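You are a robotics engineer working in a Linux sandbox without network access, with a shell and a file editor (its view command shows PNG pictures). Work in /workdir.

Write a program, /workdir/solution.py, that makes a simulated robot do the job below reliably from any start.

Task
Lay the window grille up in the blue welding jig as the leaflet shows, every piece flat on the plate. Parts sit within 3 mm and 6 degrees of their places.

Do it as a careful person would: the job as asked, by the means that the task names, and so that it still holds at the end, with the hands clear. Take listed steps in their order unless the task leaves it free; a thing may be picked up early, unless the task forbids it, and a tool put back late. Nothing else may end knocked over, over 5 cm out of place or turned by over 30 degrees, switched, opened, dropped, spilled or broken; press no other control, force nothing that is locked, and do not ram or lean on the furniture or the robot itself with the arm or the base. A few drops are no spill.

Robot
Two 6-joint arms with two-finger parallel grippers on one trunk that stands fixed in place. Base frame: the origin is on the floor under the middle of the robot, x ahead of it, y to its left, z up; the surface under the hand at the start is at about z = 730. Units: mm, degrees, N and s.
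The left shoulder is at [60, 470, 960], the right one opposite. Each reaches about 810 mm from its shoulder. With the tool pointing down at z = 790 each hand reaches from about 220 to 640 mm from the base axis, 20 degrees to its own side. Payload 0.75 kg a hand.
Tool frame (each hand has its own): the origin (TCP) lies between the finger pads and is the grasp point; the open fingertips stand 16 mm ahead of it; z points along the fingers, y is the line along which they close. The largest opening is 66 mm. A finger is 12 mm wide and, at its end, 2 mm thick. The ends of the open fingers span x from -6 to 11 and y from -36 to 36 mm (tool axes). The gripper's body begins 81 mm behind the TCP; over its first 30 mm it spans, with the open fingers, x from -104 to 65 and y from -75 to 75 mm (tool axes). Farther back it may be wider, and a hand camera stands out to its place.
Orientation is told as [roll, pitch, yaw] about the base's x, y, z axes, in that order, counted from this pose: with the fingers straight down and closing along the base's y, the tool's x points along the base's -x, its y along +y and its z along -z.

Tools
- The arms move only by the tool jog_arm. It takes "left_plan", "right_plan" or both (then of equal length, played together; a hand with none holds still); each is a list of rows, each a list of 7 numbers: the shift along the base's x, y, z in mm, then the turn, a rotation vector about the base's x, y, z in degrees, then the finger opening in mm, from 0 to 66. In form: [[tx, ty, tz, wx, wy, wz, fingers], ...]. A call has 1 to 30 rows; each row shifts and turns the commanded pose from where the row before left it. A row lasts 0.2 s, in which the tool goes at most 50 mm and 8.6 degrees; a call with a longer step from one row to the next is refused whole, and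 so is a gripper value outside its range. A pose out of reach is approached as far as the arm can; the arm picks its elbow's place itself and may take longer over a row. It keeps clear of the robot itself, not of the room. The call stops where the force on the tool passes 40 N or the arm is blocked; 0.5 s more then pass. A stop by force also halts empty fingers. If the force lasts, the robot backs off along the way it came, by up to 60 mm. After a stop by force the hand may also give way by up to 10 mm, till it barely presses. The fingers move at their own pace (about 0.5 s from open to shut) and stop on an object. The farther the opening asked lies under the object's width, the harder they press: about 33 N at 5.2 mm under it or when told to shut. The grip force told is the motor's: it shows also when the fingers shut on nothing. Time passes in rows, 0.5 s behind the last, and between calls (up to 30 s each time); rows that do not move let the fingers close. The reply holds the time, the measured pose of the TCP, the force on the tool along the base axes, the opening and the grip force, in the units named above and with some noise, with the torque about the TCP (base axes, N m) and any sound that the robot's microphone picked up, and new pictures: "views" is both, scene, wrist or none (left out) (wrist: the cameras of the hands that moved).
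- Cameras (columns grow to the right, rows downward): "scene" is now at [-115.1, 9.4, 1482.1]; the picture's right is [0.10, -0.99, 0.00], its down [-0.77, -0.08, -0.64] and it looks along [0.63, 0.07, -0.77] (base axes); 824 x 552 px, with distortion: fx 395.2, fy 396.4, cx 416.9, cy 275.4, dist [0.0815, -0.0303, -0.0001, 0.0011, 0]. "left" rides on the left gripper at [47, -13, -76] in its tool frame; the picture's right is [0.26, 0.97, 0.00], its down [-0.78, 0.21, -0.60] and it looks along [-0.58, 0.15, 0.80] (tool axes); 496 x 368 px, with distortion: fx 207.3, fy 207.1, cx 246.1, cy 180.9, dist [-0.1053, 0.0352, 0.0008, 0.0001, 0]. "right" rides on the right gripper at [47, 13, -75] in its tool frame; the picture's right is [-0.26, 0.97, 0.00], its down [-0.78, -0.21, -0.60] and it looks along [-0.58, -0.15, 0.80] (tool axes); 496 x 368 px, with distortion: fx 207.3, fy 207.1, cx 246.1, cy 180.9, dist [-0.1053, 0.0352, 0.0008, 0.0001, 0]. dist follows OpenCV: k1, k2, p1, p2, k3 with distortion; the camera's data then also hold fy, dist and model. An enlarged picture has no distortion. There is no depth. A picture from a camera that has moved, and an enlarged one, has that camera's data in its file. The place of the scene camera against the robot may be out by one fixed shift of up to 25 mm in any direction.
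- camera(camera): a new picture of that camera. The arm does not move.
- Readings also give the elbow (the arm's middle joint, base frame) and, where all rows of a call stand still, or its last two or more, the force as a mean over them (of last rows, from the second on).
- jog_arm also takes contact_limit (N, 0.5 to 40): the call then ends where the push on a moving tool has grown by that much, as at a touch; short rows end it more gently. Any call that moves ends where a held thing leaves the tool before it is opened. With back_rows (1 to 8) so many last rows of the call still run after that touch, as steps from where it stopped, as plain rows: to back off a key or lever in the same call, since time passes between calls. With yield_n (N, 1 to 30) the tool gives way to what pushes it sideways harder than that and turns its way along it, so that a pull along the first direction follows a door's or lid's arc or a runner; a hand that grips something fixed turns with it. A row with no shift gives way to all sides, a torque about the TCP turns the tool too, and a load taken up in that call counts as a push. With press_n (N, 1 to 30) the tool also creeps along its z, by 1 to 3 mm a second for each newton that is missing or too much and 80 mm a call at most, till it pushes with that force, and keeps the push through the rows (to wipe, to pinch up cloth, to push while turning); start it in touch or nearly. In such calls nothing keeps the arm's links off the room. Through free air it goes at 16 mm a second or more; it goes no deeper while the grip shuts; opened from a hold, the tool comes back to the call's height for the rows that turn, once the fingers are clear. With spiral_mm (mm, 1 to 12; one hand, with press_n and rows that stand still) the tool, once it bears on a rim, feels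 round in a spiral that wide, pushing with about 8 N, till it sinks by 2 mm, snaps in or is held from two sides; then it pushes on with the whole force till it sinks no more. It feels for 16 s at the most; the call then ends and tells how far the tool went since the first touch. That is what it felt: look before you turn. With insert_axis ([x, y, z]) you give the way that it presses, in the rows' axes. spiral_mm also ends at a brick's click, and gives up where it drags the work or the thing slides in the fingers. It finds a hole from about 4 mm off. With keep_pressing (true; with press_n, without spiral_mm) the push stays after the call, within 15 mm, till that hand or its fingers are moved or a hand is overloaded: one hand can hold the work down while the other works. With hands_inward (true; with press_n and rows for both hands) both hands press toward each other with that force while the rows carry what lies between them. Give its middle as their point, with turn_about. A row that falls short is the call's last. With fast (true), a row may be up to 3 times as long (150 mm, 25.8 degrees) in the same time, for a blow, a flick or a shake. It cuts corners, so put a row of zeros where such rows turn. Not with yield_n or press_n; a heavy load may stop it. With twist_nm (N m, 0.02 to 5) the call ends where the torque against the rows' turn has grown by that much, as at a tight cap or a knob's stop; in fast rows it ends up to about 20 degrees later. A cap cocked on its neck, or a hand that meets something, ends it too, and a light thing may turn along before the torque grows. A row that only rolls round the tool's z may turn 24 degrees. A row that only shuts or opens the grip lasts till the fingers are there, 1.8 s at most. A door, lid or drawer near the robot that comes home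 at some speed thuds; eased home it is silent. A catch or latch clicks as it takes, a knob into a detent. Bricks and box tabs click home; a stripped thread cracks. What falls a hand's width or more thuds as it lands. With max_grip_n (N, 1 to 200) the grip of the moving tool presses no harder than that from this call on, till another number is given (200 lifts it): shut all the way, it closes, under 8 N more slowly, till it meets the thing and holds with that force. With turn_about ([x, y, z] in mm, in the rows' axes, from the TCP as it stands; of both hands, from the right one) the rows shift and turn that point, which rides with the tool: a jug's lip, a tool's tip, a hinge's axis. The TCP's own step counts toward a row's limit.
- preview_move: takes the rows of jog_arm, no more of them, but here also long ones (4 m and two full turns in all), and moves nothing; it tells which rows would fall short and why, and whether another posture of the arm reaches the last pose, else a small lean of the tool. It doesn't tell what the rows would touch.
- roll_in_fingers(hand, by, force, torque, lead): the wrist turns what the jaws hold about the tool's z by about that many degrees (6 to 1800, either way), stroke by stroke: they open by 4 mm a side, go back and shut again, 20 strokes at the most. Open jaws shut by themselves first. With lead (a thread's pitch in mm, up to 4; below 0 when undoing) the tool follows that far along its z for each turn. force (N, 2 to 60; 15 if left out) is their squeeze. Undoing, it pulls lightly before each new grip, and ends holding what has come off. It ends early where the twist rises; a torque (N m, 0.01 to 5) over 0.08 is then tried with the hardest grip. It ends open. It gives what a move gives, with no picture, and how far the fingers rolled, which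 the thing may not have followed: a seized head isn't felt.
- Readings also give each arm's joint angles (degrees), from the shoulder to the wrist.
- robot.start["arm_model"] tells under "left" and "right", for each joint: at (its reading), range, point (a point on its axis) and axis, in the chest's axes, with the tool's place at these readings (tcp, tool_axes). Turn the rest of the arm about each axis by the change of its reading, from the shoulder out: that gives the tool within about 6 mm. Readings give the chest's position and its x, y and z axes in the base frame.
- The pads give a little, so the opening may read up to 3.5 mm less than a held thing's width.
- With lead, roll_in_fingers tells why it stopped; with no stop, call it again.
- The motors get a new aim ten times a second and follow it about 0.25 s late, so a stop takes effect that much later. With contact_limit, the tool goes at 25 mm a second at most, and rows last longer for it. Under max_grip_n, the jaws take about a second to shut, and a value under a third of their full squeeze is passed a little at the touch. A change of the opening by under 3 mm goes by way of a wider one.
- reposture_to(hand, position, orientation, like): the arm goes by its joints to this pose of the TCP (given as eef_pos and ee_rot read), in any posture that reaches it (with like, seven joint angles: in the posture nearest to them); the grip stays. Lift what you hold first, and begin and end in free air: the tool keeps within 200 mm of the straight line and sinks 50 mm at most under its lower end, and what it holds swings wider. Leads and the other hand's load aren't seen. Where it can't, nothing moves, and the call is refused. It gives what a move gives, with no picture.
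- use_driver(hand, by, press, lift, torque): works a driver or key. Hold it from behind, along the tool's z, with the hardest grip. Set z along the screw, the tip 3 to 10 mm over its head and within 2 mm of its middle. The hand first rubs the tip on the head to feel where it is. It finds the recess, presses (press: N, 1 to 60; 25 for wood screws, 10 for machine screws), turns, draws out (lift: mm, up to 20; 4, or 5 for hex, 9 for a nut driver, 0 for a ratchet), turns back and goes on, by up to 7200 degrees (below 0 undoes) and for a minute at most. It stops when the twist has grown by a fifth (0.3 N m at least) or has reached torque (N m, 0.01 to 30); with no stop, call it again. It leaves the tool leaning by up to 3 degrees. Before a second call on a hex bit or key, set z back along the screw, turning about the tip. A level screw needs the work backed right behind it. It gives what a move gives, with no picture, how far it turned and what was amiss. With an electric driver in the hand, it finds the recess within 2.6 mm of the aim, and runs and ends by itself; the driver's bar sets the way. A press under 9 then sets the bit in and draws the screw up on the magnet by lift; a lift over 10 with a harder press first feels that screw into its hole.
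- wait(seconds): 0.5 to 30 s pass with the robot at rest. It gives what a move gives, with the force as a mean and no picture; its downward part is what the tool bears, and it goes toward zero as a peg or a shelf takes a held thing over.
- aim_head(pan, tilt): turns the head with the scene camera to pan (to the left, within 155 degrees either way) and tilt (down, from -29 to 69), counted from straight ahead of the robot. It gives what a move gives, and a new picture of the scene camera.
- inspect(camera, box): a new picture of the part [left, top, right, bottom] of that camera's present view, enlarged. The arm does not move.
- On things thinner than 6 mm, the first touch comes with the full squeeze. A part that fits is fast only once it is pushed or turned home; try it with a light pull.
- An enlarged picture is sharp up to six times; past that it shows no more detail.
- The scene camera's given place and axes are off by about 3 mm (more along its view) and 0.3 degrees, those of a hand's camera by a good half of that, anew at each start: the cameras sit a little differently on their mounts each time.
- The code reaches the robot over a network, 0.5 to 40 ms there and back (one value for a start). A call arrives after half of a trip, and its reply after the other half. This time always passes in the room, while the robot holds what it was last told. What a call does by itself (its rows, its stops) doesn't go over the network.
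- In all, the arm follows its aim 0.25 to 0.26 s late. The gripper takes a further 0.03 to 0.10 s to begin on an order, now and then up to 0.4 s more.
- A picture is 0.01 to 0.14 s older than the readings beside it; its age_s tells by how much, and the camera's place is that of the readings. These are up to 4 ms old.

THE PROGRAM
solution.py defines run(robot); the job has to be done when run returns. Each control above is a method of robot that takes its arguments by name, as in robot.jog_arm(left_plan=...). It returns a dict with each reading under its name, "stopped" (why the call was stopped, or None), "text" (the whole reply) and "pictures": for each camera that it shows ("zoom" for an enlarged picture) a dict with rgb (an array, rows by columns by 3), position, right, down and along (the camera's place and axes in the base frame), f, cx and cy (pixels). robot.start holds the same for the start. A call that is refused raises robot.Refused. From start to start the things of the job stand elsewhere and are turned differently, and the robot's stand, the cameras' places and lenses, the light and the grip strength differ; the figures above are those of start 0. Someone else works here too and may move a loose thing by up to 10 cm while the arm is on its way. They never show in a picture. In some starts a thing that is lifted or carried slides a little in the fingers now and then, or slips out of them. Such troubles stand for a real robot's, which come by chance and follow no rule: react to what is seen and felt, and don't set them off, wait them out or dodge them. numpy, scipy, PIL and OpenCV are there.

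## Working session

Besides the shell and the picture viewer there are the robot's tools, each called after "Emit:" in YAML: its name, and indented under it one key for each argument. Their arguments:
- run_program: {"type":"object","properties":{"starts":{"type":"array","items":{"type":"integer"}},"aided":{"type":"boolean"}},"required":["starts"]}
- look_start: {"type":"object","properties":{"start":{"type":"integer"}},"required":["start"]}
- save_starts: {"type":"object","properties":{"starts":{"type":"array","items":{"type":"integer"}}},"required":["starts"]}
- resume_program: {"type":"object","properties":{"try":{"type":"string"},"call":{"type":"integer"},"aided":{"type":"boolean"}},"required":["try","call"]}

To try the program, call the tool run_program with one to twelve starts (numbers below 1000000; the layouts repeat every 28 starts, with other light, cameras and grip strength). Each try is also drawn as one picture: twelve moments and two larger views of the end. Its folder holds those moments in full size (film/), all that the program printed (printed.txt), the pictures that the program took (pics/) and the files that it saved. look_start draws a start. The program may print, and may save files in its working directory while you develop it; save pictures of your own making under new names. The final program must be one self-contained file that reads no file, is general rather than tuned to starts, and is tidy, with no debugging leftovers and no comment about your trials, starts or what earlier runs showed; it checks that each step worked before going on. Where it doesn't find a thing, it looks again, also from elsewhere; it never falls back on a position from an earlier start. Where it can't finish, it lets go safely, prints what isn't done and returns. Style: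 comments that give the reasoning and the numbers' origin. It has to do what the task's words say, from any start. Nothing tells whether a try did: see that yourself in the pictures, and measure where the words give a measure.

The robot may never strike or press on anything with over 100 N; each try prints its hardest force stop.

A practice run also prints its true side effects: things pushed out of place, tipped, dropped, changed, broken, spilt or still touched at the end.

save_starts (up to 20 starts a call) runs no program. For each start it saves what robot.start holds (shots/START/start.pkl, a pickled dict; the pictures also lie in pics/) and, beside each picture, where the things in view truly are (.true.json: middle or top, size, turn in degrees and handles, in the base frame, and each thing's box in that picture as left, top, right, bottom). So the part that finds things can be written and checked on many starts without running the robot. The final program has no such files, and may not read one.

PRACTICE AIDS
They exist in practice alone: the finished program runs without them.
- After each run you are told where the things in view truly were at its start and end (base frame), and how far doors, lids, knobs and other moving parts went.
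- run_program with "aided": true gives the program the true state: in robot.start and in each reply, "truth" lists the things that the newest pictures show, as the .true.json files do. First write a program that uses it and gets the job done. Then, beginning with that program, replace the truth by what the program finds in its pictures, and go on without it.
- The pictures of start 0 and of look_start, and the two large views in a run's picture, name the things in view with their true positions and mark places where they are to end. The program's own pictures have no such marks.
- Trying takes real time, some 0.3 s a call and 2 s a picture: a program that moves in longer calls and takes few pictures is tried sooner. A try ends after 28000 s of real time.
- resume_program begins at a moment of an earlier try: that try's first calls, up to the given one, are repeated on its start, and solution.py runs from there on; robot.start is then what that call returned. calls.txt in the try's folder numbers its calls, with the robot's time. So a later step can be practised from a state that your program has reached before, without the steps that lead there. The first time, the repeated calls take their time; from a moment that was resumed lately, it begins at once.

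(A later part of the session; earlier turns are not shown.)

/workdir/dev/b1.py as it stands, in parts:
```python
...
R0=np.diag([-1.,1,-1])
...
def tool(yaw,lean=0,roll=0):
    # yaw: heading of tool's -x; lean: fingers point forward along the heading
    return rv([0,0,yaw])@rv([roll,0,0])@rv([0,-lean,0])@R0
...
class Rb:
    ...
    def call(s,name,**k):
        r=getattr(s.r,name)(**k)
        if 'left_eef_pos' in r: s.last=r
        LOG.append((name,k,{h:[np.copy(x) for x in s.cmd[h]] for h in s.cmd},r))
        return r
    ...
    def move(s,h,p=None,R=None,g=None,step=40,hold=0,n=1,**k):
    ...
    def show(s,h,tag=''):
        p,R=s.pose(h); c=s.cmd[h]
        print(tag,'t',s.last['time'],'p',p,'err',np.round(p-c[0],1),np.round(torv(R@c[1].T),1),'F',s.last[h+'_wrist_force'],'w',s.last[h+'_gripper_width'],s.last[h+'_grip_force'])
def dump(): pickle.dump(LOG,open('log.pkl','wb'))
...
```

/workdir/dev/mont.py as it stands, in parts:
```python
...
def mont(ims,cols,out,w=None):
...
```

View /tmp/st5.png

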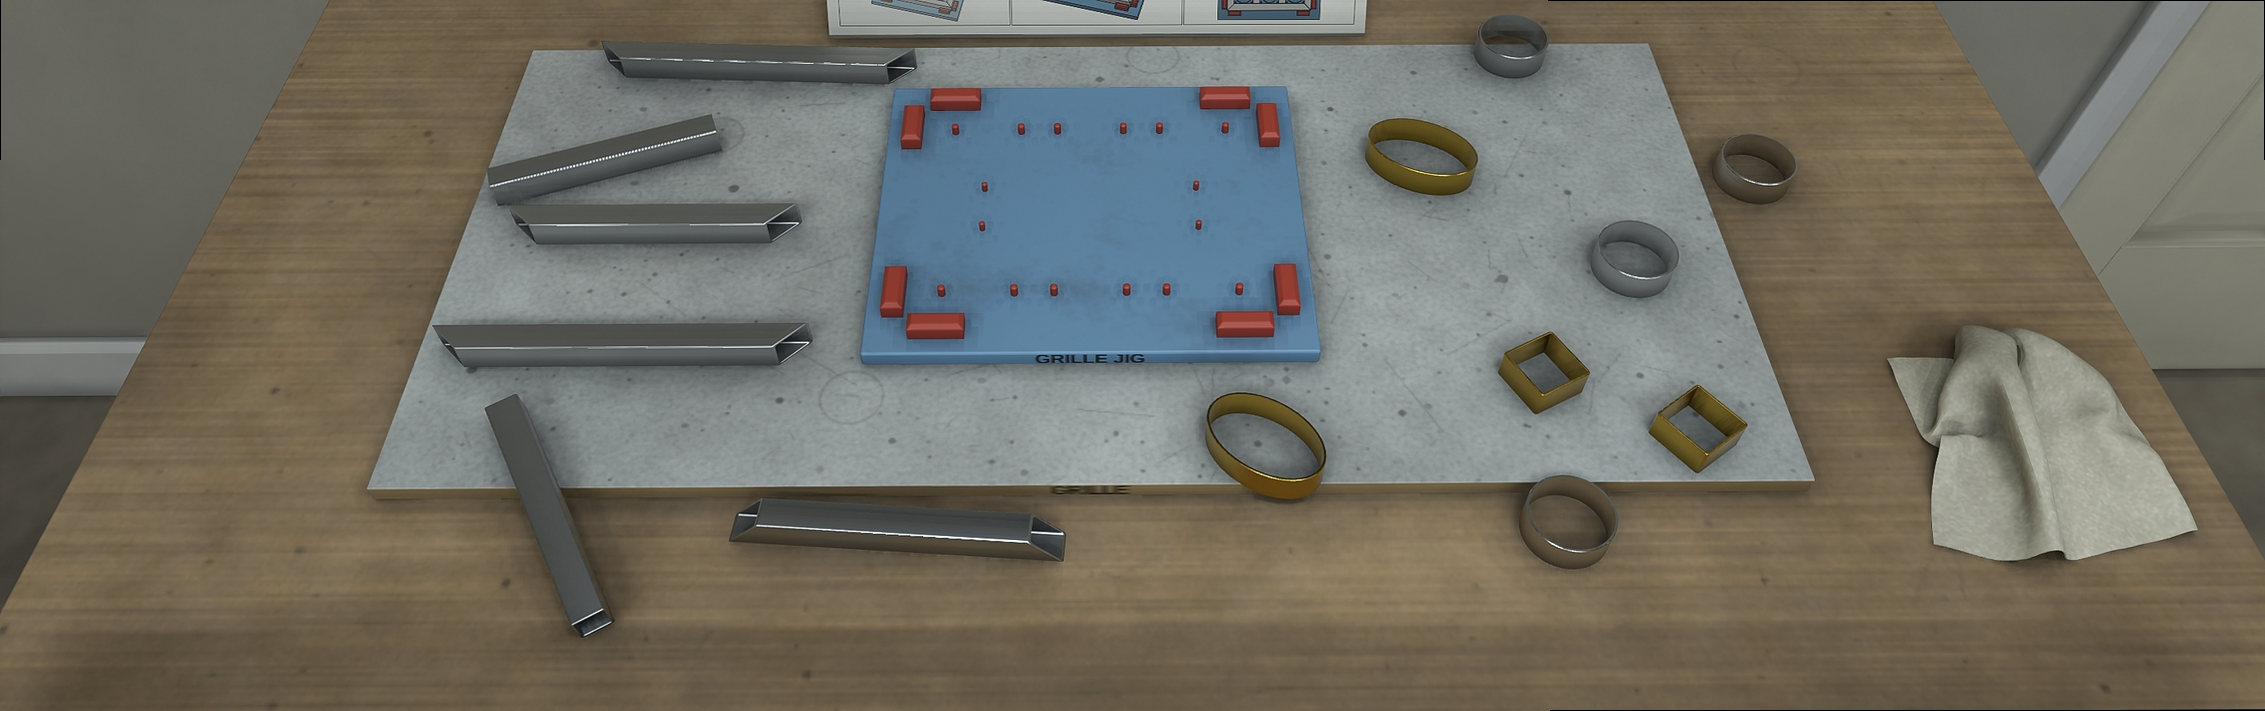

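```bash
cd /workdir/dev && cat > e6.py <<'EOF'
def pproj(p,X):
    d=np.asarray(X,float)-p['position']; z=d@p['along']
    x,y=d@p['right']/z,d@p['down']/z
    k1,k2,p1,p2,k3=p['dist']; r2=np.minimum(x*x+y*y,2.5); s=1+r2*(k1+r2*k2)
    return np.c_[p['cx']+p['f']*x*s,p['cy']+p['fy']*y*s]
def run(robot):
    b=Rb(robot)
    for h in b.cmd: b.cmd[h][1]=R0.copy()
    b.move('right',[300,-520,1050],R0)
    p=b.call('aim_head',pan=0,tilt=45)['pictures']['scene']
    P=np.array([470,230,830.])
    b.move('left',P,tool(-30,0),hold=2)
    for g in(66,44,22,0):
        b.move('left',g=g,hold=3)
        b.call('inspect',camera='left',box=[0,0,496,368])
        b.call('inspect',camera='left',box=[150,70,350,218])
    P=np.array([420,20,1000.])
    for R in(tool(0,-35),tool(-90,0,40),tool(-90,0,0),tool(0,40)):
        if R[2,2]>-.8 and R[0,2]<0: P=np.array([300,100,1000.])
        else: P=np.array([420,50,1000.])
        b.move('left',P,R,g=30,hold=2); b.show('left')
        u=pproj(p,[P-R[:,2]*70])[0]
        b.call('inspect',camera='scene',box=[int(u[0]-130),int(u[1]-87),int(u[0]+130),int(u[1]+87)])
    dump()
EOF
cat b1.py e6.py > ../solution.py
```

```text
(no output)
```

Emit:
run_program:
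  starts: [8]

```text
start 8: the program ran to its end; ended at 24 s after 23 calls; force stops 0; side effects: none; picture: runs/010_start8/film.png
truly, at the start (base frame, mm): welding jig middle [563.0, 24.0, 754.0], turned -2.0 degrees; long mitred tube middle [658.0, 364.0, 752.0], turned -92.0 degrees; long mitred tube middle [720.0, 340.0, 752.0], turned -96.0 degrees; short mitred tube middle [560.0, 390.0, 752.0], turned -90.0 degrees; short mitred tube middle [476.0, 300.0, 752.0], turned 63.0 degrees; square-cut tube middle [610.0, 367.0, 752.0], turned 86.0 degrees; square-cut tube middle [331.0, 240.0, 740.0], turned 94.0 degrees; round hoop middle [524.0, -429.0, 749.0], turned 129.0 degrees; round hoop middle [633.0, -463.0, 740.0], turned -37.0 degrees; round hoop middle [694.0, -371.0, 752.0], turned -167.0 degrees; round hoop middle [512.0, -185.0, 752.0], turned -24.0 degrees; brass square middle [627.0, -176.0, 752.0], turned 5.0 degrees; brass square middle [351.0, -208.0, 748.0], turned 83.0 degrees; brass oval middle [349.0, 80.0, 749.0], turned -70.0 degrees; brass oval middle [554.0, -283.0, 752.0], turned 49.0 degrees; white job board middle [563.0, 10.0, 736.0], turned -90.0 degrees
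truly, at the end (base frame, mm): welding jig middle [563.0, 24.0, 754.0], turned -2.0 degrees; long mitred tube middle [658.0, 364.0, 752.0], turned -92.0 degrees; long mitred tube middle [720.0, 340.0, 752.0], turned -96.0 degrees; short mitred tube middle [560.0, 390.0, 752.0], turned -90.0 degrees; short mitred tube middle [476.0, 300.0, 752.0], turned 63.0 degrees; square-cut tube middle [610.0, 367.0, 752.0], turned 86.0 degrees; square-cut tube middle [331.0, 240.0, 740.0], turned 94.0 degrees; round hoop middle [524.0, -429.0, 749.0], turned 129.0 degrees; round hoop middle [633.0, -463.0, 740.0], turned -37.0 degrees; round hoop middle [694.0, -371.0, 752.0], turned -167.0 degrees; round hoop middle [512.0, -185.0, 752.0], turned -24.0 degrees; brass square middle [627.0, -176.0, 752.0], turned 5.0 degrees; brass square middle [351.0, -208.0, 748.0], turned 83.0 degrees; brass oval middle [349.0, 80.0, 749.0], turned -70.0 degrees; brass oval middle [554.0, -283.0, 752.0], turned 49.0 degrees; white job board middle [563.0, 10.0, 736.0], turned -90.0 degrees
 t 14.8 p [437.7 117.7 937.6] err [ 17.7  67.7 -62.4] [ -2.7 -11.1 -10.4] F [-6.2, 5.9, 0.3] w 30.1 0.1
 t 18.6 p [434.4 114.1 932.1] err [ 14.4  64.1 -67.9] [ -1.   -1.9 -15.9] F [4.6, -5.9, -0.9] w 30.1 0.0
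 t 20.6 p [432.5 116.  938.3] err [ 12.5  66.  -61.7] [-11.2  -2.2 -10.1] F [-8.3, 7.4, -1.2] w 30.1 0.1
 t 24.1 p [435.  119.1 937.8] err [ 15.   69.1 -62.2] [ 10.2 -10.7  -6.2] F [-4.1, 6.8, 1.3] w 30.1 0.2
```

```bash
cd /workdir; R=$(ls -d runs/*_start8 | tail -1); ls $R/pics/*zoom.png | tr '\n' ' '; python3 - <<EOF
import glob,cv2,sys,numpy as np
sys.path.insert(0,'dev'); from mont import mont
fs=sorted(glob.glob('$R/pics/*zoom.png'))
g=lambda f:(255*(cv2.imread(f)/255.)**.5).astype(np.uint8)
mont([g(f) for f in fs[8:]],2,'/tmp/m.png',700)
mont([g(f) for f in fs[0:8:2]],2,'/tmp/m2.png',744)
EOF
```

```text
runs/010_start8/pics/005_zoom.png runs/010_start8/pics/006_zoom.png runs/010_start8/pics/009_zoom.png runs/010_start8/pics/010_zoom.png runs/010_start8/pics/012_zoom.png runs/010_start8/pics/013_zoom.png runs/010_start8/pics/015_zoom.png runs/010_start8/pics/016_zoom.png runs/010_start8/pics/019_zoom.png runs/010_start8/pics/021_zoom.png runs/010_start8/pics/024_zoom.png runs/010_start8/pics/026_zoom.png 
```

View /tmp/m.png

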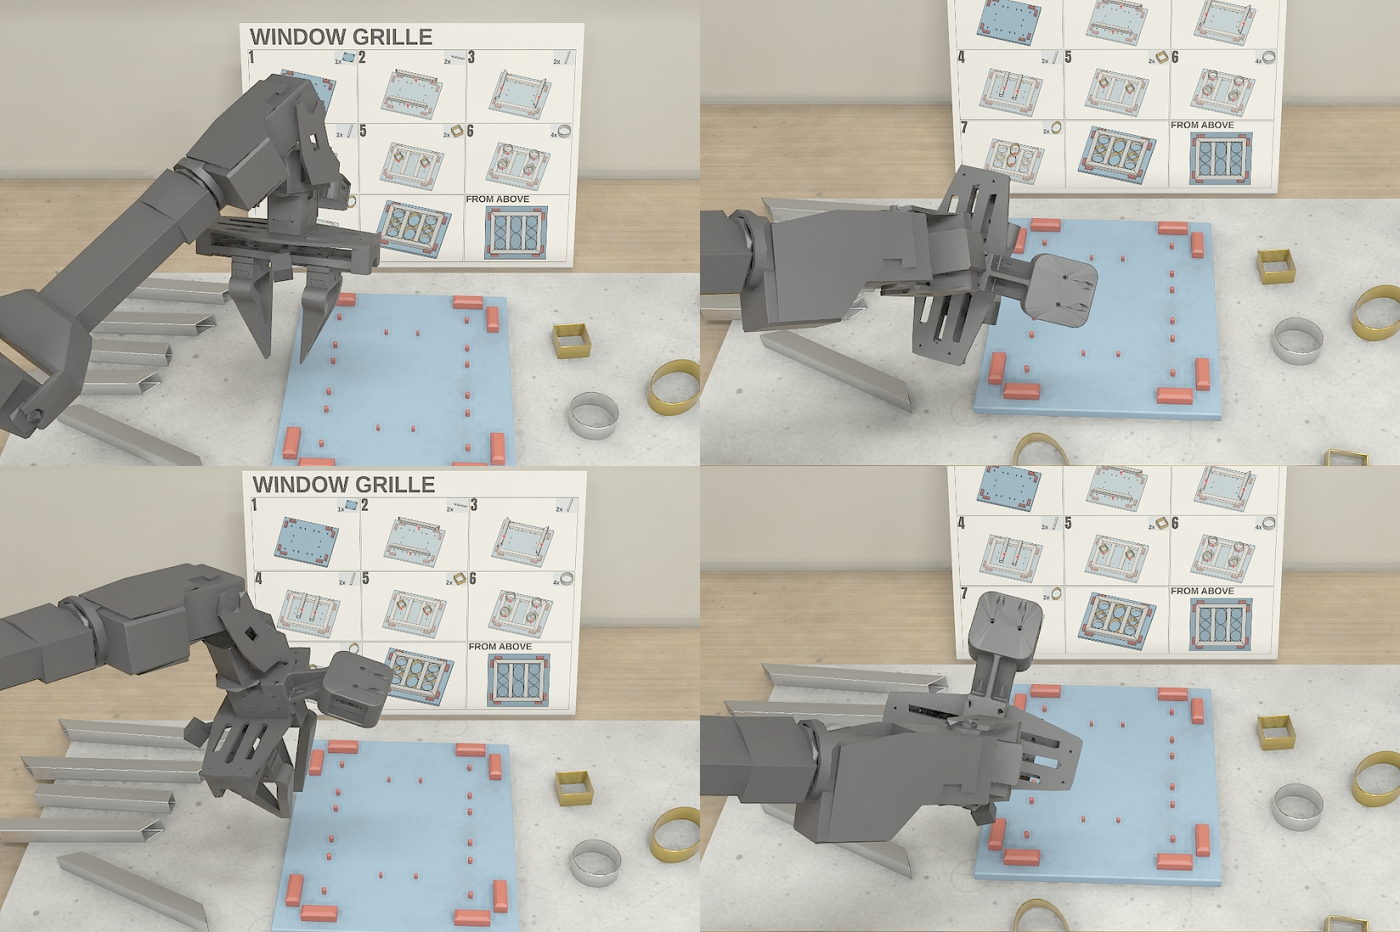

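View /tmp/m2.png

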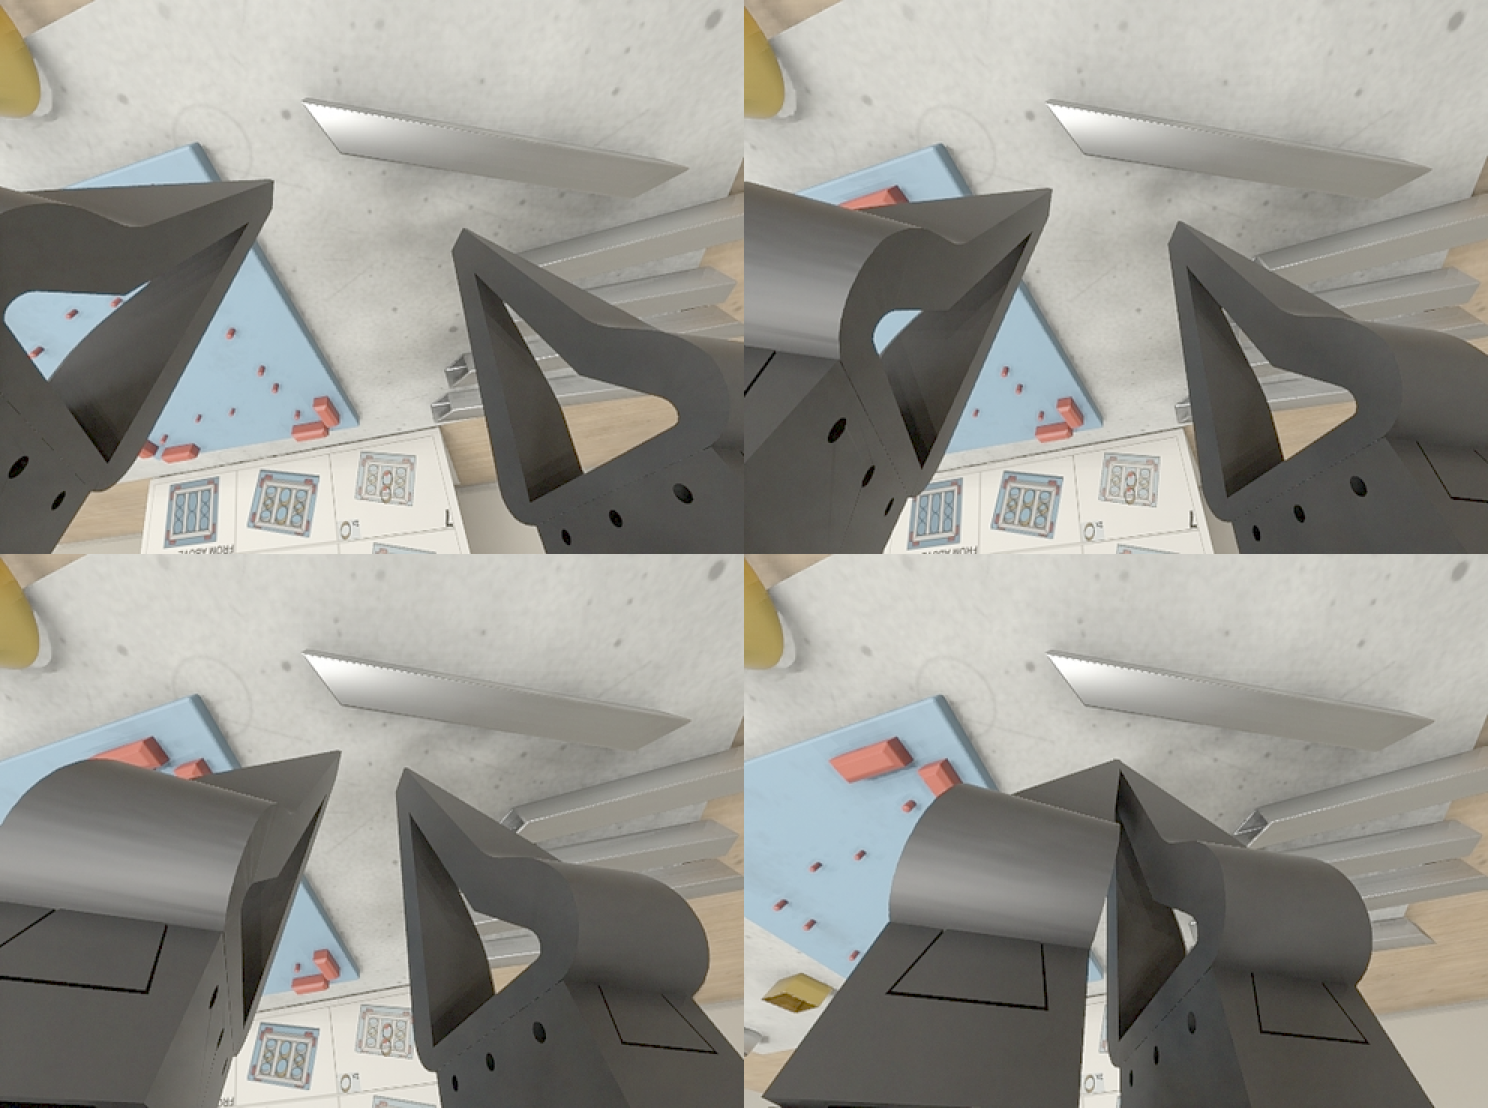

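```bash
cd /workdir; ls; ls dev runs; cat dev/base0.py; cat dev/kin0.py
```

```text
dev
pics
runs
shots
solution.py
start0
dev:
an1.py
an2.py
an3.py
an4.py
an5.py
b1.py
base0.py
calarm.pkl
calarm.py
calarm2.py
caljig.py
e1.py
e2.py
e3.py
e4.py
e5.py
e6.py
kin0.py
left_id.npz
mont.py
plot.py
right_id.npz
servo0.py
st.py
vis0.py

runs:
002_start1
004_start0
005_start2
006_start2
007_start2
008_start2
009_start0
009_start2
009_start5
009_start8
010_start8
import numpy as np, pickle, time
from scipy.spatial.transform import Rotation as Rot
R0=np.diag([-1.,1,-1])
def rv(v): return Rot.from_rotvec(np.radians(v)).as_matrix()
def torv(R): return np.degrees(Rot.from_matrix(R).as_rotvec())
def rpy(a): return Rot.from_euler('xyz',a,degrees=True).as_matrix()@R0
def tool(yaw,lean=0,roll=0):
    # yaw: heading of tool's -x; lean: fingers point forward along the heading
    return rv([0,0,yaw])@rv([roll,0,0])@rv([0,-lean,0])@R0
LOG=[]
class Rb:
    def __init__(s,robot):
        s.r=robot; s.last=robot.start
        s.cmd={h:[np.array(s.last[h+'_eef_pos']),rpy(s.last[h+'_ee_rot']),66.] for h in('left','right')}
    def call(s,name,**k):
        r=getattr(s.r,name)(**k)
        if 'left_eef_pos' in r: s.last=r
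        LOG.append((name,k,{h:[np.copy(x) for x in s.cmd[h]] for h in s.cmd},r))
        return r
    def pose(s,h): return np.array(s.last[h+'_eef_pos']),rpy(s.last[h+'_ee_rot'])
    def rows(s,h,p,R,g,n):
        p0,R0_,g0=s.cmd[h]
        p=p0 if p is None else np.array(p,float); R=R0_ if R is None else R; g=g0 if g is None else g
        w=torv(R@R0_.T); s.cmd[h]=[p,R,g]
        return [[*((p-p0)/n),*(w/n),g]]*n
    def move(s,h,p=None,R=None,g=None,step=40,hold=0,n=1,**k):
        p0,R0_,g0=s.cmd[h]
        if p is not None: n=max(n,int(np.ceil(np.linalg.norm(p-p0)/step)))
        if R is not None: n=max(n,int(np.ceil(np.linalg.norm(torv(R@R0_.T))/8)))
        rows=s.rows(h,p,R,g,n); rows=rows+[[0]*6+[rows[0][6]]]*hold
        k.setdefault('views','none')
        while rows:
            r=s.call('jog_arm',**{h+'_plan':rows[:30]},**k); rows=rows[30:]
            if r['stopped']: print('STOPPED',r['stopped']); break
        return r
    def show(s,h,tag=''):
        p,R=s.pose(h); c=s.cmd[h]
        print(tag,'t',s.last['time'],'p',p,'err',np.round(p-c[0],1),np.round(torv(R@c[1].T),1),'F',s.last[h+'_wrist_force'],'w',s.last[h+'_gripper_width'],s.last[h+'_grip_force'])
def dump(): pickle.dump(LOG,open('log.pkl','wb'))
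SH={'left':np.array([60,470,960.]),'right':np.array([60,-470,960.])}
L1,L2,L3=305.9,300.,199.8
def rx(a): c,s=np.cos(np.radians(a)),np.sin(np.radians(a)); return np.array([[1,0,0],[0,c,-s],[0,s,c]])
def ry(a): c,s=np.cos(np.radians(a)),np.sin(np.radians(a)); return np.array([[c,0,s],[0,1,0],[-s,0,c]])
def rz(a): c,s=np.cos(np.radians(a)),np.sin(np.radians(a)); return np.array([[c,-s,0],[s,c,0],[0,0,1]])
TOOL=np.array([[0,0,1.],[0,1,0],[-1,0,0]])
def fk(h,q):
    A=rz(q[0])@ry(q[1]); p=SH[h]+A[:,2]*L1
    A=A@ry(q[2]-90); p=p+A[:,0]*L2
    A=A@rx(q[3])@ry(q[4])@rx(q[5])
    return p+A[:,0]*L3,A@TOOL
def ik(h,p,R):
    w=p-R[:,2]*L3-SH[h]; d=np.linalg.norm(w)
    c=(d*d-L1*L1-L2*L2)/(2*L1*L2)
    e=np.degrees(np.arccos(np.clip(c,-1,1)))
    q0=np.degrees(np.arctan2(w[1],w[0]))
    q1=np.degrees(np.arctan2(np.hypot(w[0],w[1]),w[2])-np.arctan2(L2*np.sin(np.radians(e)),L1+L2*np.cos(np.radians(e))))
    M=(rz(q0)@ry(q1+e-90)).T@R@TOOL.T
    return np.array([q0,q1,e,np.degrees(np.arctan2(M[1,0],-M[2,0])),np.degrees(np.arccos(M[0,0])),np.degrees(np.arctan2(M[0,1],M[0,2]))])
def jac(h,q):
    p,R=fk(h,q); J=np.zeros((6,6))
    for j in range(6):
        d=np.array(q,float); d[j]+=1e-3; p2,R2=fk(h,d)
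        J[:3,j]=(p2-p)/1e-3; J[3:,j]=torv(R2@R.T)/1e-3
    return J
def jtorque(h,r):
    q=ik(h,np.array(r[h+'_eef_pos']),rpy(r[h+'_ee_rot'])); J=jac(h,q)
    return J[:3].T@np.array(r[h+'_wrist_force'])*57.296/1000+J[3:].T@np.array(r[h+'_wrist_torque'])
```

View /workdir/start0/pics/000_scene.png

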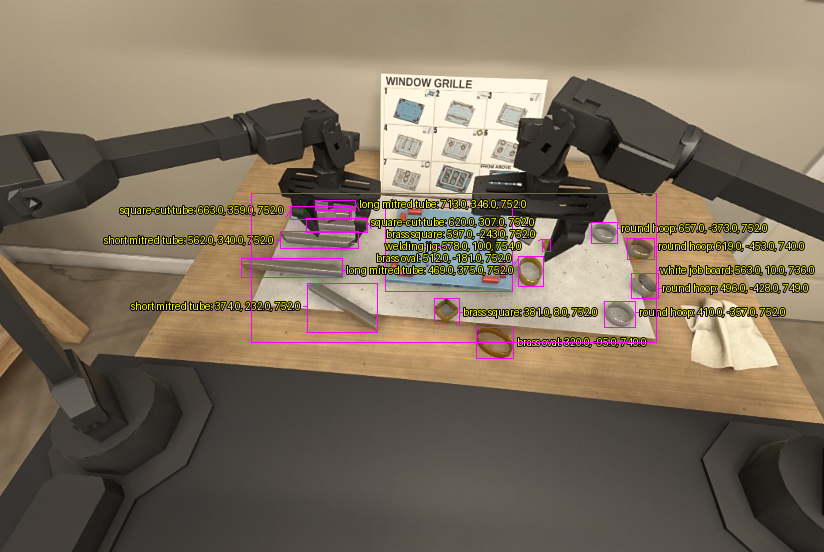

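```bash
cd /workdir; cat dev/st.py dev/vis0.py dev/mont.py; sed -n 1,200p dev/calarm2.py | head -70; cat dev/e5.py | head -60
```

```text
from vis0 import *
def stitch(ps):
    f=np.mean([p['f'] for p in ps]); H,W=ps[0]['rgb'].shape[:2]
    lo=np.min([[-p['cx']/p['f'],-p['cy']/p['f']] for p in ps],0)*f; hi=np.max([[(W-p['cx'])/p['f'],(H-p['cy'])/p['f']] for p in ps],0)*f
    size=tuple((hi-lo).astype(int)); acc=0;ws=0
    for p in ps:
        h,w=p['rgb'].shape[:2]; k=f/p['f']; M=np.array([[k,0,-lo[0]-k*p['cx']],[0,k,-lo[1]-k*p['cy']]])
        wt=np.minimum.outer(np.minimum(np.arange(h)+1,h-np.arange(h)),np.minimum(np.arange(w)+1,w-np.arange(w))).astype(np.float32)
        wt=cv2.warpAffine(wt,M,size)[...,None]
        acc=acc+wt*cv2.warpAffine(p['rgb'],M,size,flags=cv2.INTER_CUBIC,borderMode=cv2.BORDER_REPLICATE); ws=ws+wt
    return dict(ps[0],rgb=(acc/np.maximum(ws,1e-6)).astype(np.uint8),f=f,cx=-lo[0],cy=-lo[1])
if __name__=='__main__':
    for s in(0,2,5,8):
        L=pickle.load(open(f'../runs/009_start{s}/log.pkl','rb'))
        ps=[r['pictures']['zoom'] for n,k,c,r in L if n=='inspect' and k['camera']=='scene']
        P=stitch(ps); print([p['f'] for p in ps],P['rgb'].shape); cv2.imwrite(f'/tmp/st{s}.png',P['rgb'][:,:,::-1])
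import numpy as np, cv2, json, pickle
from scipy.spatial.transform import Rotation as Rot
from scipy.optimize import least_squares
from scipy.ndimage import map_coordinates
from base0 import *
def loadpic(path):
    d=json.load(open(path+'.json')); d['rgb']=cv2.imread(path+'.png')[:,:,::-1].copy(); return d
def camT(p):
    R=np.array([p['right'],p['down'],p['along']],float).T
    u,_,vt=np.linalg.svd(R); T=np.eye(4); T[:3,:3]=u@vt; T[:3,3]=p['position']; return T
def proj(p,Xc):
    x=Xc[...,0]/Xc[...,2]; y=Xc[...,1]/Xc[...,2]
    if p.get('dist') is not None:
        k1,k2,p1,p2,k3=p['dist']; r2=x*x+y*y; s=1+r2*(k1+r2*(k2+r2*k3))
        x,y=x*s+2*p1*x*y+p2*(r2+2*x*x),y*s+p1*(r2+2*y*y)+2*p2*x*y
    return np.stack([p['f']*x+p['cx'],p.get('fy',p['f'])*y+p['cy']],-1)
def ap(T,X): return X@T[:3,:3].T+T[:3,3]
inv=np.linalg.inv
def se3(v):
    T=np.eye(4); T[:3,:3]=rv(v[3:]); T[:3,3]=v[:3]; return T
def vec(T): return np.r_[T[:3,3],torv(T[:3,:3])]
def redness(rgb):
    f=rgb.astype(np.float32)+4
    return (f[...,0]-np.maximum(f[...,1],f[...,2]))/f.sum(-1)
def blobs(p):
    m=(redness(p['rgb'])>0.17).astype(np.uint8)
    n,l,st,c=cv2.connectedComponentsWithStats(m)
    return [(c[i],st[i]) for i in range(1,n) if st[i,4]>=3]
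import sys,cv2,numpy as np
def mont(ims,cols,out,w=None):
    ims=[cv2.imread(i) if isinstance(i,str) else i for i in ims]
    w=w or ims[0].shape[1]; h=max(int(round(i.shape[0]*w/i.shape[1])) for i in ims)
    rows=(len(ims)+cols-1)//cols
    M=np.zeros((rows*h,cols*w,3),np.uint8)
    for k,i in enumerate(ims):
        hh=int(round(i.shape[0]*w/i.shape[1]))
        M[k//cols*h:k//cols*h+hh,k%cols*w:k%cols*w+w]=cv2.resize(i,(w,hh),interpolation=cv2.INTER_AREA)
    cv2.imwrite(out,M)
if __name__=='__main__':
    mont(sys.argv[4:],int(sys.argv[2]),sys.argv[1],int(sys.argv[3]))
from vis0 import *
from b1 import *
np.set_printoptions(suppress=True,precision=2,linewidth=200,floatmode='fixed',sign=' ')
D=pickle.load(open('calarm.pkl','rb'))
def FK(h,q):
    p,R=fk(h,q);T=np.eye(4);T[:3,:3]=R;T[:3,3]=p;return T
def grav(h,q):
    # lever arms (m) of wrist and hand weight about each joint
    J=jac(h,q); p,R=fk(h,q); c=p-R[:,2]*130; w=p-R[:,2]*200
    Jc=J[:3]+np.cross(J[3:].T*np.pi/180,c-p).T
    return -Jc[2]*57.3/1000
for mode in(0,1,2,3):
  print('mode',mode)
  for (s,h),v in D.items():
    M=[inv(FK(h,q))@T0 for q,T0,Tc,sg,rr in v]; M0=M[0]@se3(np.mean([vec(inv(M[0])@m) for m in M],0))
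    def res(x):
        r=[]
        for q,T0,Tc,sg,rr in v:
            dq=x[:6]+x[15:21]*grav(h,q)*(mode&1)+x[21:27]*sg*(mode>>1)
            T=FK(h,q+dq)@inv(FK(h,q))@T0@se3(x[6:12])
            c=np.array([578,0,0]); W=se3([*c,0,0,0])@se3([x[12],x[13],0,0,0,x[14]])@se3([*-c,0,0,0])
            r.append(vec(inv(W@Tc)@T)*[1,1,1,3,3,3])
        return np.r_[np.ravel(r),x[:6]/6,x[6:9]/3,x[9:12]/.3,x[12:15]/(1 if s==8 else .3),x[15:]/20]
    sol=least_squares(res,np.zeros(27),loss='soft_l1',f_scale=.5); x=sol.x
    r=sol.fun[:6*len(v)].reshape(-1,6)/[1,1,1,3,3,3]
    print(s,h[0],len(v),'rms',np.median(abs(r),0)*1.48,'dq',x[:6],'mnt',x[6:9] if mode==0 else '','flex' if mode&1 else '',x[16:20] if mode&1 else '',x[21:] if mode>>1 else '')
    if mode==0 and s==2: print(vec(M0),np.std([vec(inv(M0)@m) for m in M],0))
def pproj(p,X):
    d=np.asarray(X,float)-p['position']; z=d@p['along']
    x,y=d@p['right']/z,d@p['down']/z
    k1,k2,p1,p2,k3=p['dist']; r2=np.minimum(x*x+y*y,2.5); s=1+r2*(k1+r2*k2)
    return np.c_[p['cx']+p['f']*x*s,p['cy']+p['fy']*y*s]
def okq(q): return q[2]>25 and q[1]<77 and abs(q[3])<80 and 15<q[4]<118 and abs(q[5])<150
def run(robot):
    b=Rb(robot); rs=np.random.RandomState(int(abs(robot.start['left_eef_pos'][0])*10))
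    for h in b.cmd: b.cmd[h][1]=R0.copy()
    def park():
        pl={h+'_plan':b.rows(h,[300,s*520,1050],R0,66,20) for h,s in(('left',1),('right',-1))}
        b.call('jog_arm',views='none',**pl)
    park()
    p=b.call('aim_head',pan=0,tilt=50)['pictures']['scene']
    u=pproj(p,[[x,y,740] for x in(230,830) for y in(-630,590)]); lo,hi=u.min(0),u.max(0)
    w=(hi[0]-lo[0])/2.8; hh=w*552/824
    for j in range(2):
        for i in range(3):
            x0=lo[0]+(hi[0]-lo[0]-w)*i/2; y0=lo[1]+(hi[1]-lo[1]-hh)*j
            b.call('inspect',camera='scene',box=[int(x0),int(y0),int(x0+w),int(y0+hh)])
    if NCAL:
      for h,s in(('left',1),('right',-1)):
        n=0
        while n<NCAL:
            P=np.array([rs.uniform(300,600),s*rs.uniform(0,420),rs.uniform(840,960)])
            yaw=np.degrees(np.arctan2(-P[1],620-P[0]))+rs.uniform(-35,35)
            R=tool(yaw,rs.uniform(-25,25),rs.uniform(-15,15))
            if not okq(ik(h,P,R)) or np.linalg.norm(P[:2]-[578,0])>330 or abs(yaw)>125: continue
            ax=R@np.array([-.58,.15*s,.8]); cam=P+R@np.array([47,-13*s,-76]); d=np.array([578,0,754])-cam
            if d@ax/np.linalg.norm(d)<.88: continue
            n+=1
            b.move(h,P,R,hold=1)
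            b.call('inspect',camera=h,box=[70,0,426,264])
        park()
    dump()
```

```bash
cd /workdir; python3 dev/mont.py /tmp/m.png 2 700 runs/010_start8/pics/005*.png runs/010_start8/pics/012*.png runs/010_start8/pics/006*.png runs/010_start8/pics/013*.png runs/010_start8/pics/019*.png runs/010_start8/pics/024*.png; ls runs/010_start8/ runs/010_start8/pics; cat dev/e6.py
```

```text
runs/010_start8/:
calls.txt
film
film.png
log.pkl
pics
printed.txt
solution.py

runs/010_start8/pics:
000_left.json
000_left.png
000_right.json
000_right.png
000_scene.json
000_scene.png
002_scene.json
002_scene.png
005_zoom.json
005_zoom.png
006_zoom.json
006_zoom.png
009_zoom.json
009_zoom.png
010_zoom.json
010_zoom.png
012_zoom.json
012_zoom.png
013_zoom.json
013_zoom.png
015_zoom.json
015_zoom.png
016_zoom.json
016_zoom.png
019_zoom.json
019_zoom.png
021_zoom.json
021_zoom.png
024_zoom.json
024_zoom.png
026_zoom.json
026_zoom.png
def pproj(p,X):
    d=np.asarray(X,float)-p['position']; z=d@p['along']
    x,y=d@p['right']/z,d@p['down']/z
    k1,k2,p1,p2,k3=p['dist']; r2=np.minimum(x*x+y*y,2.5); s=1+r2*(k1+r2*k2)
    return np.c_[p['cx']+p['f']*x*s,p['cy']+p['fy']*y*s]
def run(robot):
    b=Rb(robot)
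    for h in b.cmd: b.cmd[h][1]=R0.copy()
    b.move('right',[300,-520,1050],R0)
    p=b.call('aim_head',pan=0,tilt=45)['pictures']['scene']
    P=np.array([470,230,830.])
    b.move('left',P,tool(-30,0),hold=2)
    for g in(66,44,22,0):
        b.move('left',g=g,hold=3)
        b.call('inspect',camera='left',box=[0,0,496,368])
        b.call('inspect',camera='left',box=[150,70,350,218])
    P=np.array([420,20,1000.])
    for R in(tool(0,-35),tool(-90,0,40),tool(-90,0,0),tool(0,40)):
        if R[2,2]>-.8 and R[0,2]<0: P=np.array([300,100,1000.])
        else: P=np.array([420,50,1000.])
        b.move('left',P,R,g=30,hold=2); b.show('left')
        u=pproj(p,[P-R[:,2]*70])[0]
        b.call('inspect',camera='scene',box=[int(u[0]-130),int(u[1]-87),int(u[0]+130),int(u[1]+87)])
    dump()
```

View /tmp/m.png

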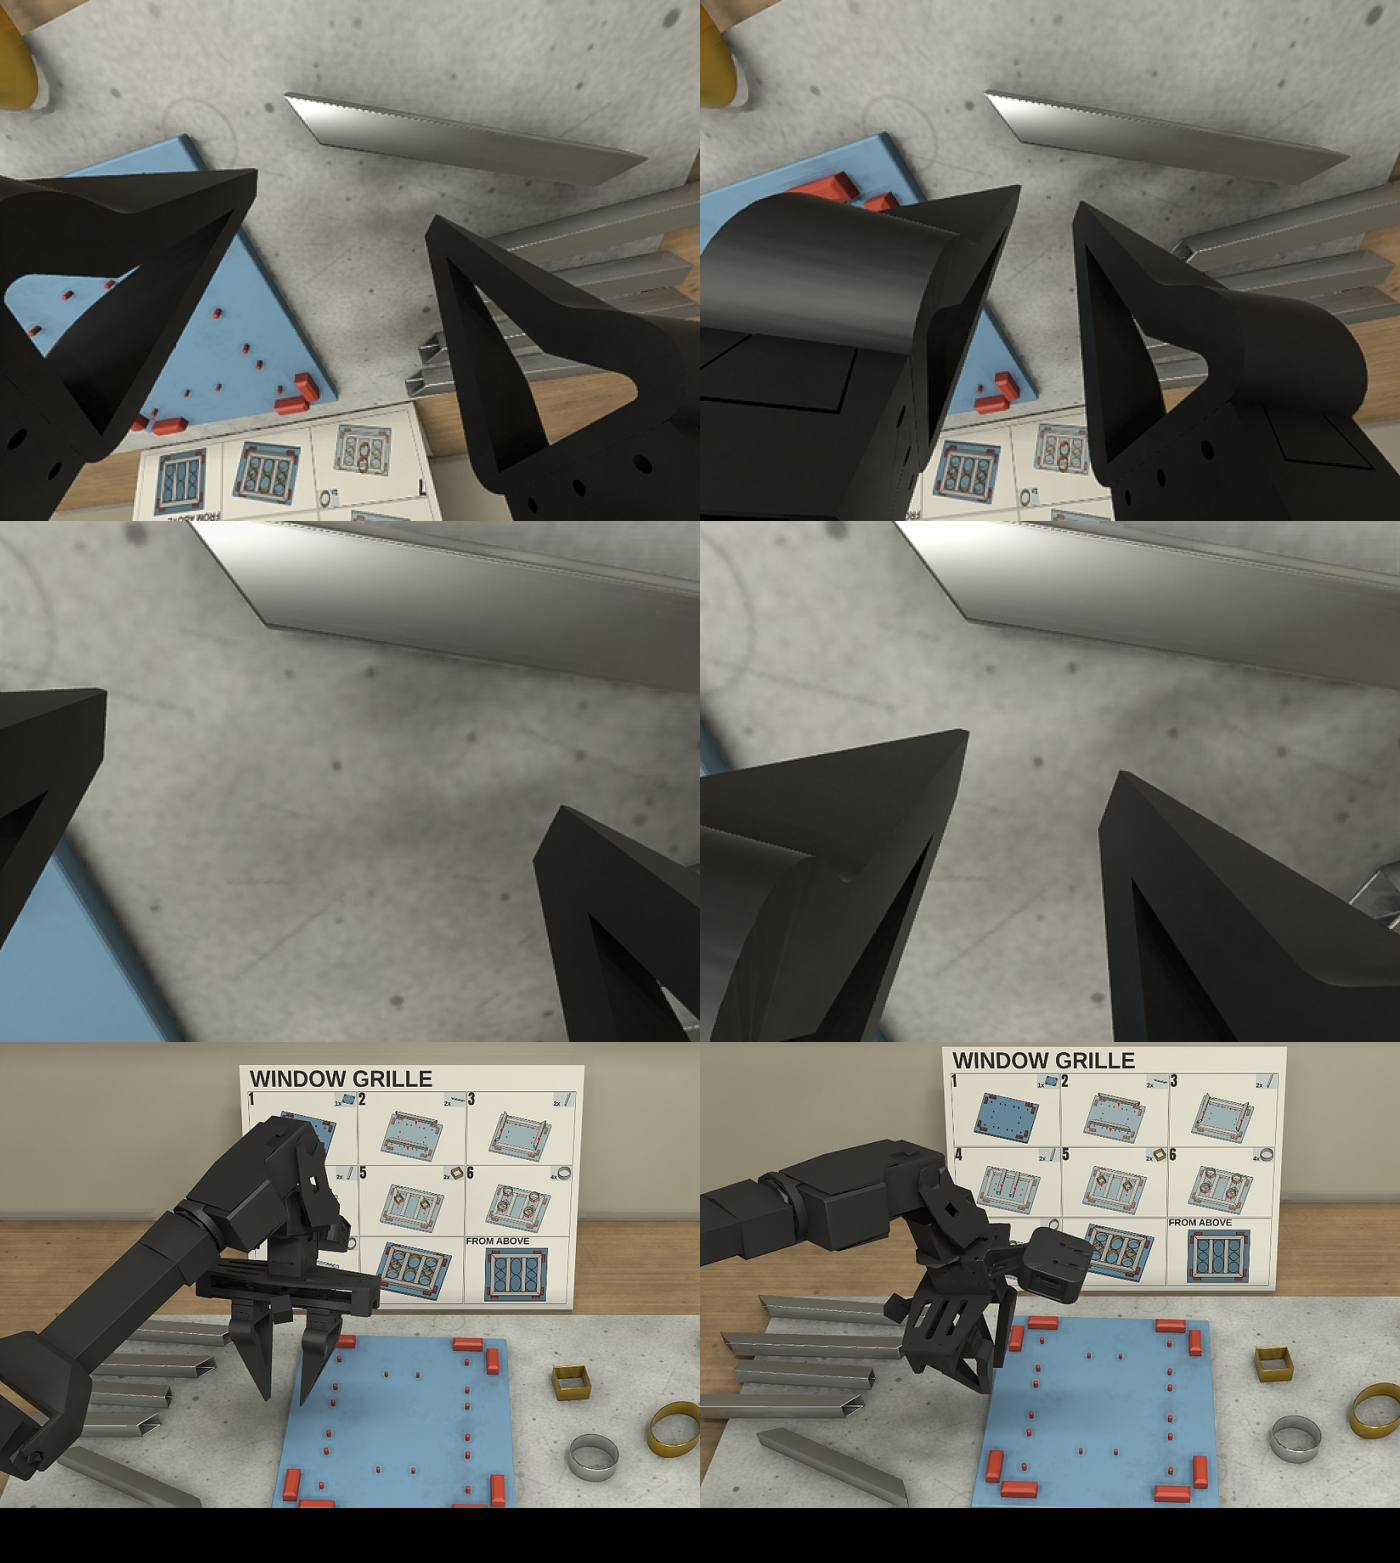

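```bash
cd /workdir/dev; python3 st.py; python3 mont.py /tmp/m2.png 1 1800 /tmp/st5.png /tmp/st8.png; python3 -c "
import json
for t in json.load(open('../shots/5/pics/000_scene.true.json')): print(t)
" | head -30
```

```text
[1450.7, 1447.0, 1454.5, 1443.2, 1440.2, 1447.7] (715, 2274, 3)
[1432.2, 1429.1, 1436.0, 1434.5, 1431.4, 1439.1] (710, 2261, 3)
[1442.8, 1439.1, 1446.5, 1435.5, 1431.8, 1439.1] (711, 2265, 3)
[1444.0, 1439.4, 1447.7, 1445.8, 1441.5, 1449.6] (709, 2269, 3)
time_s
things
```

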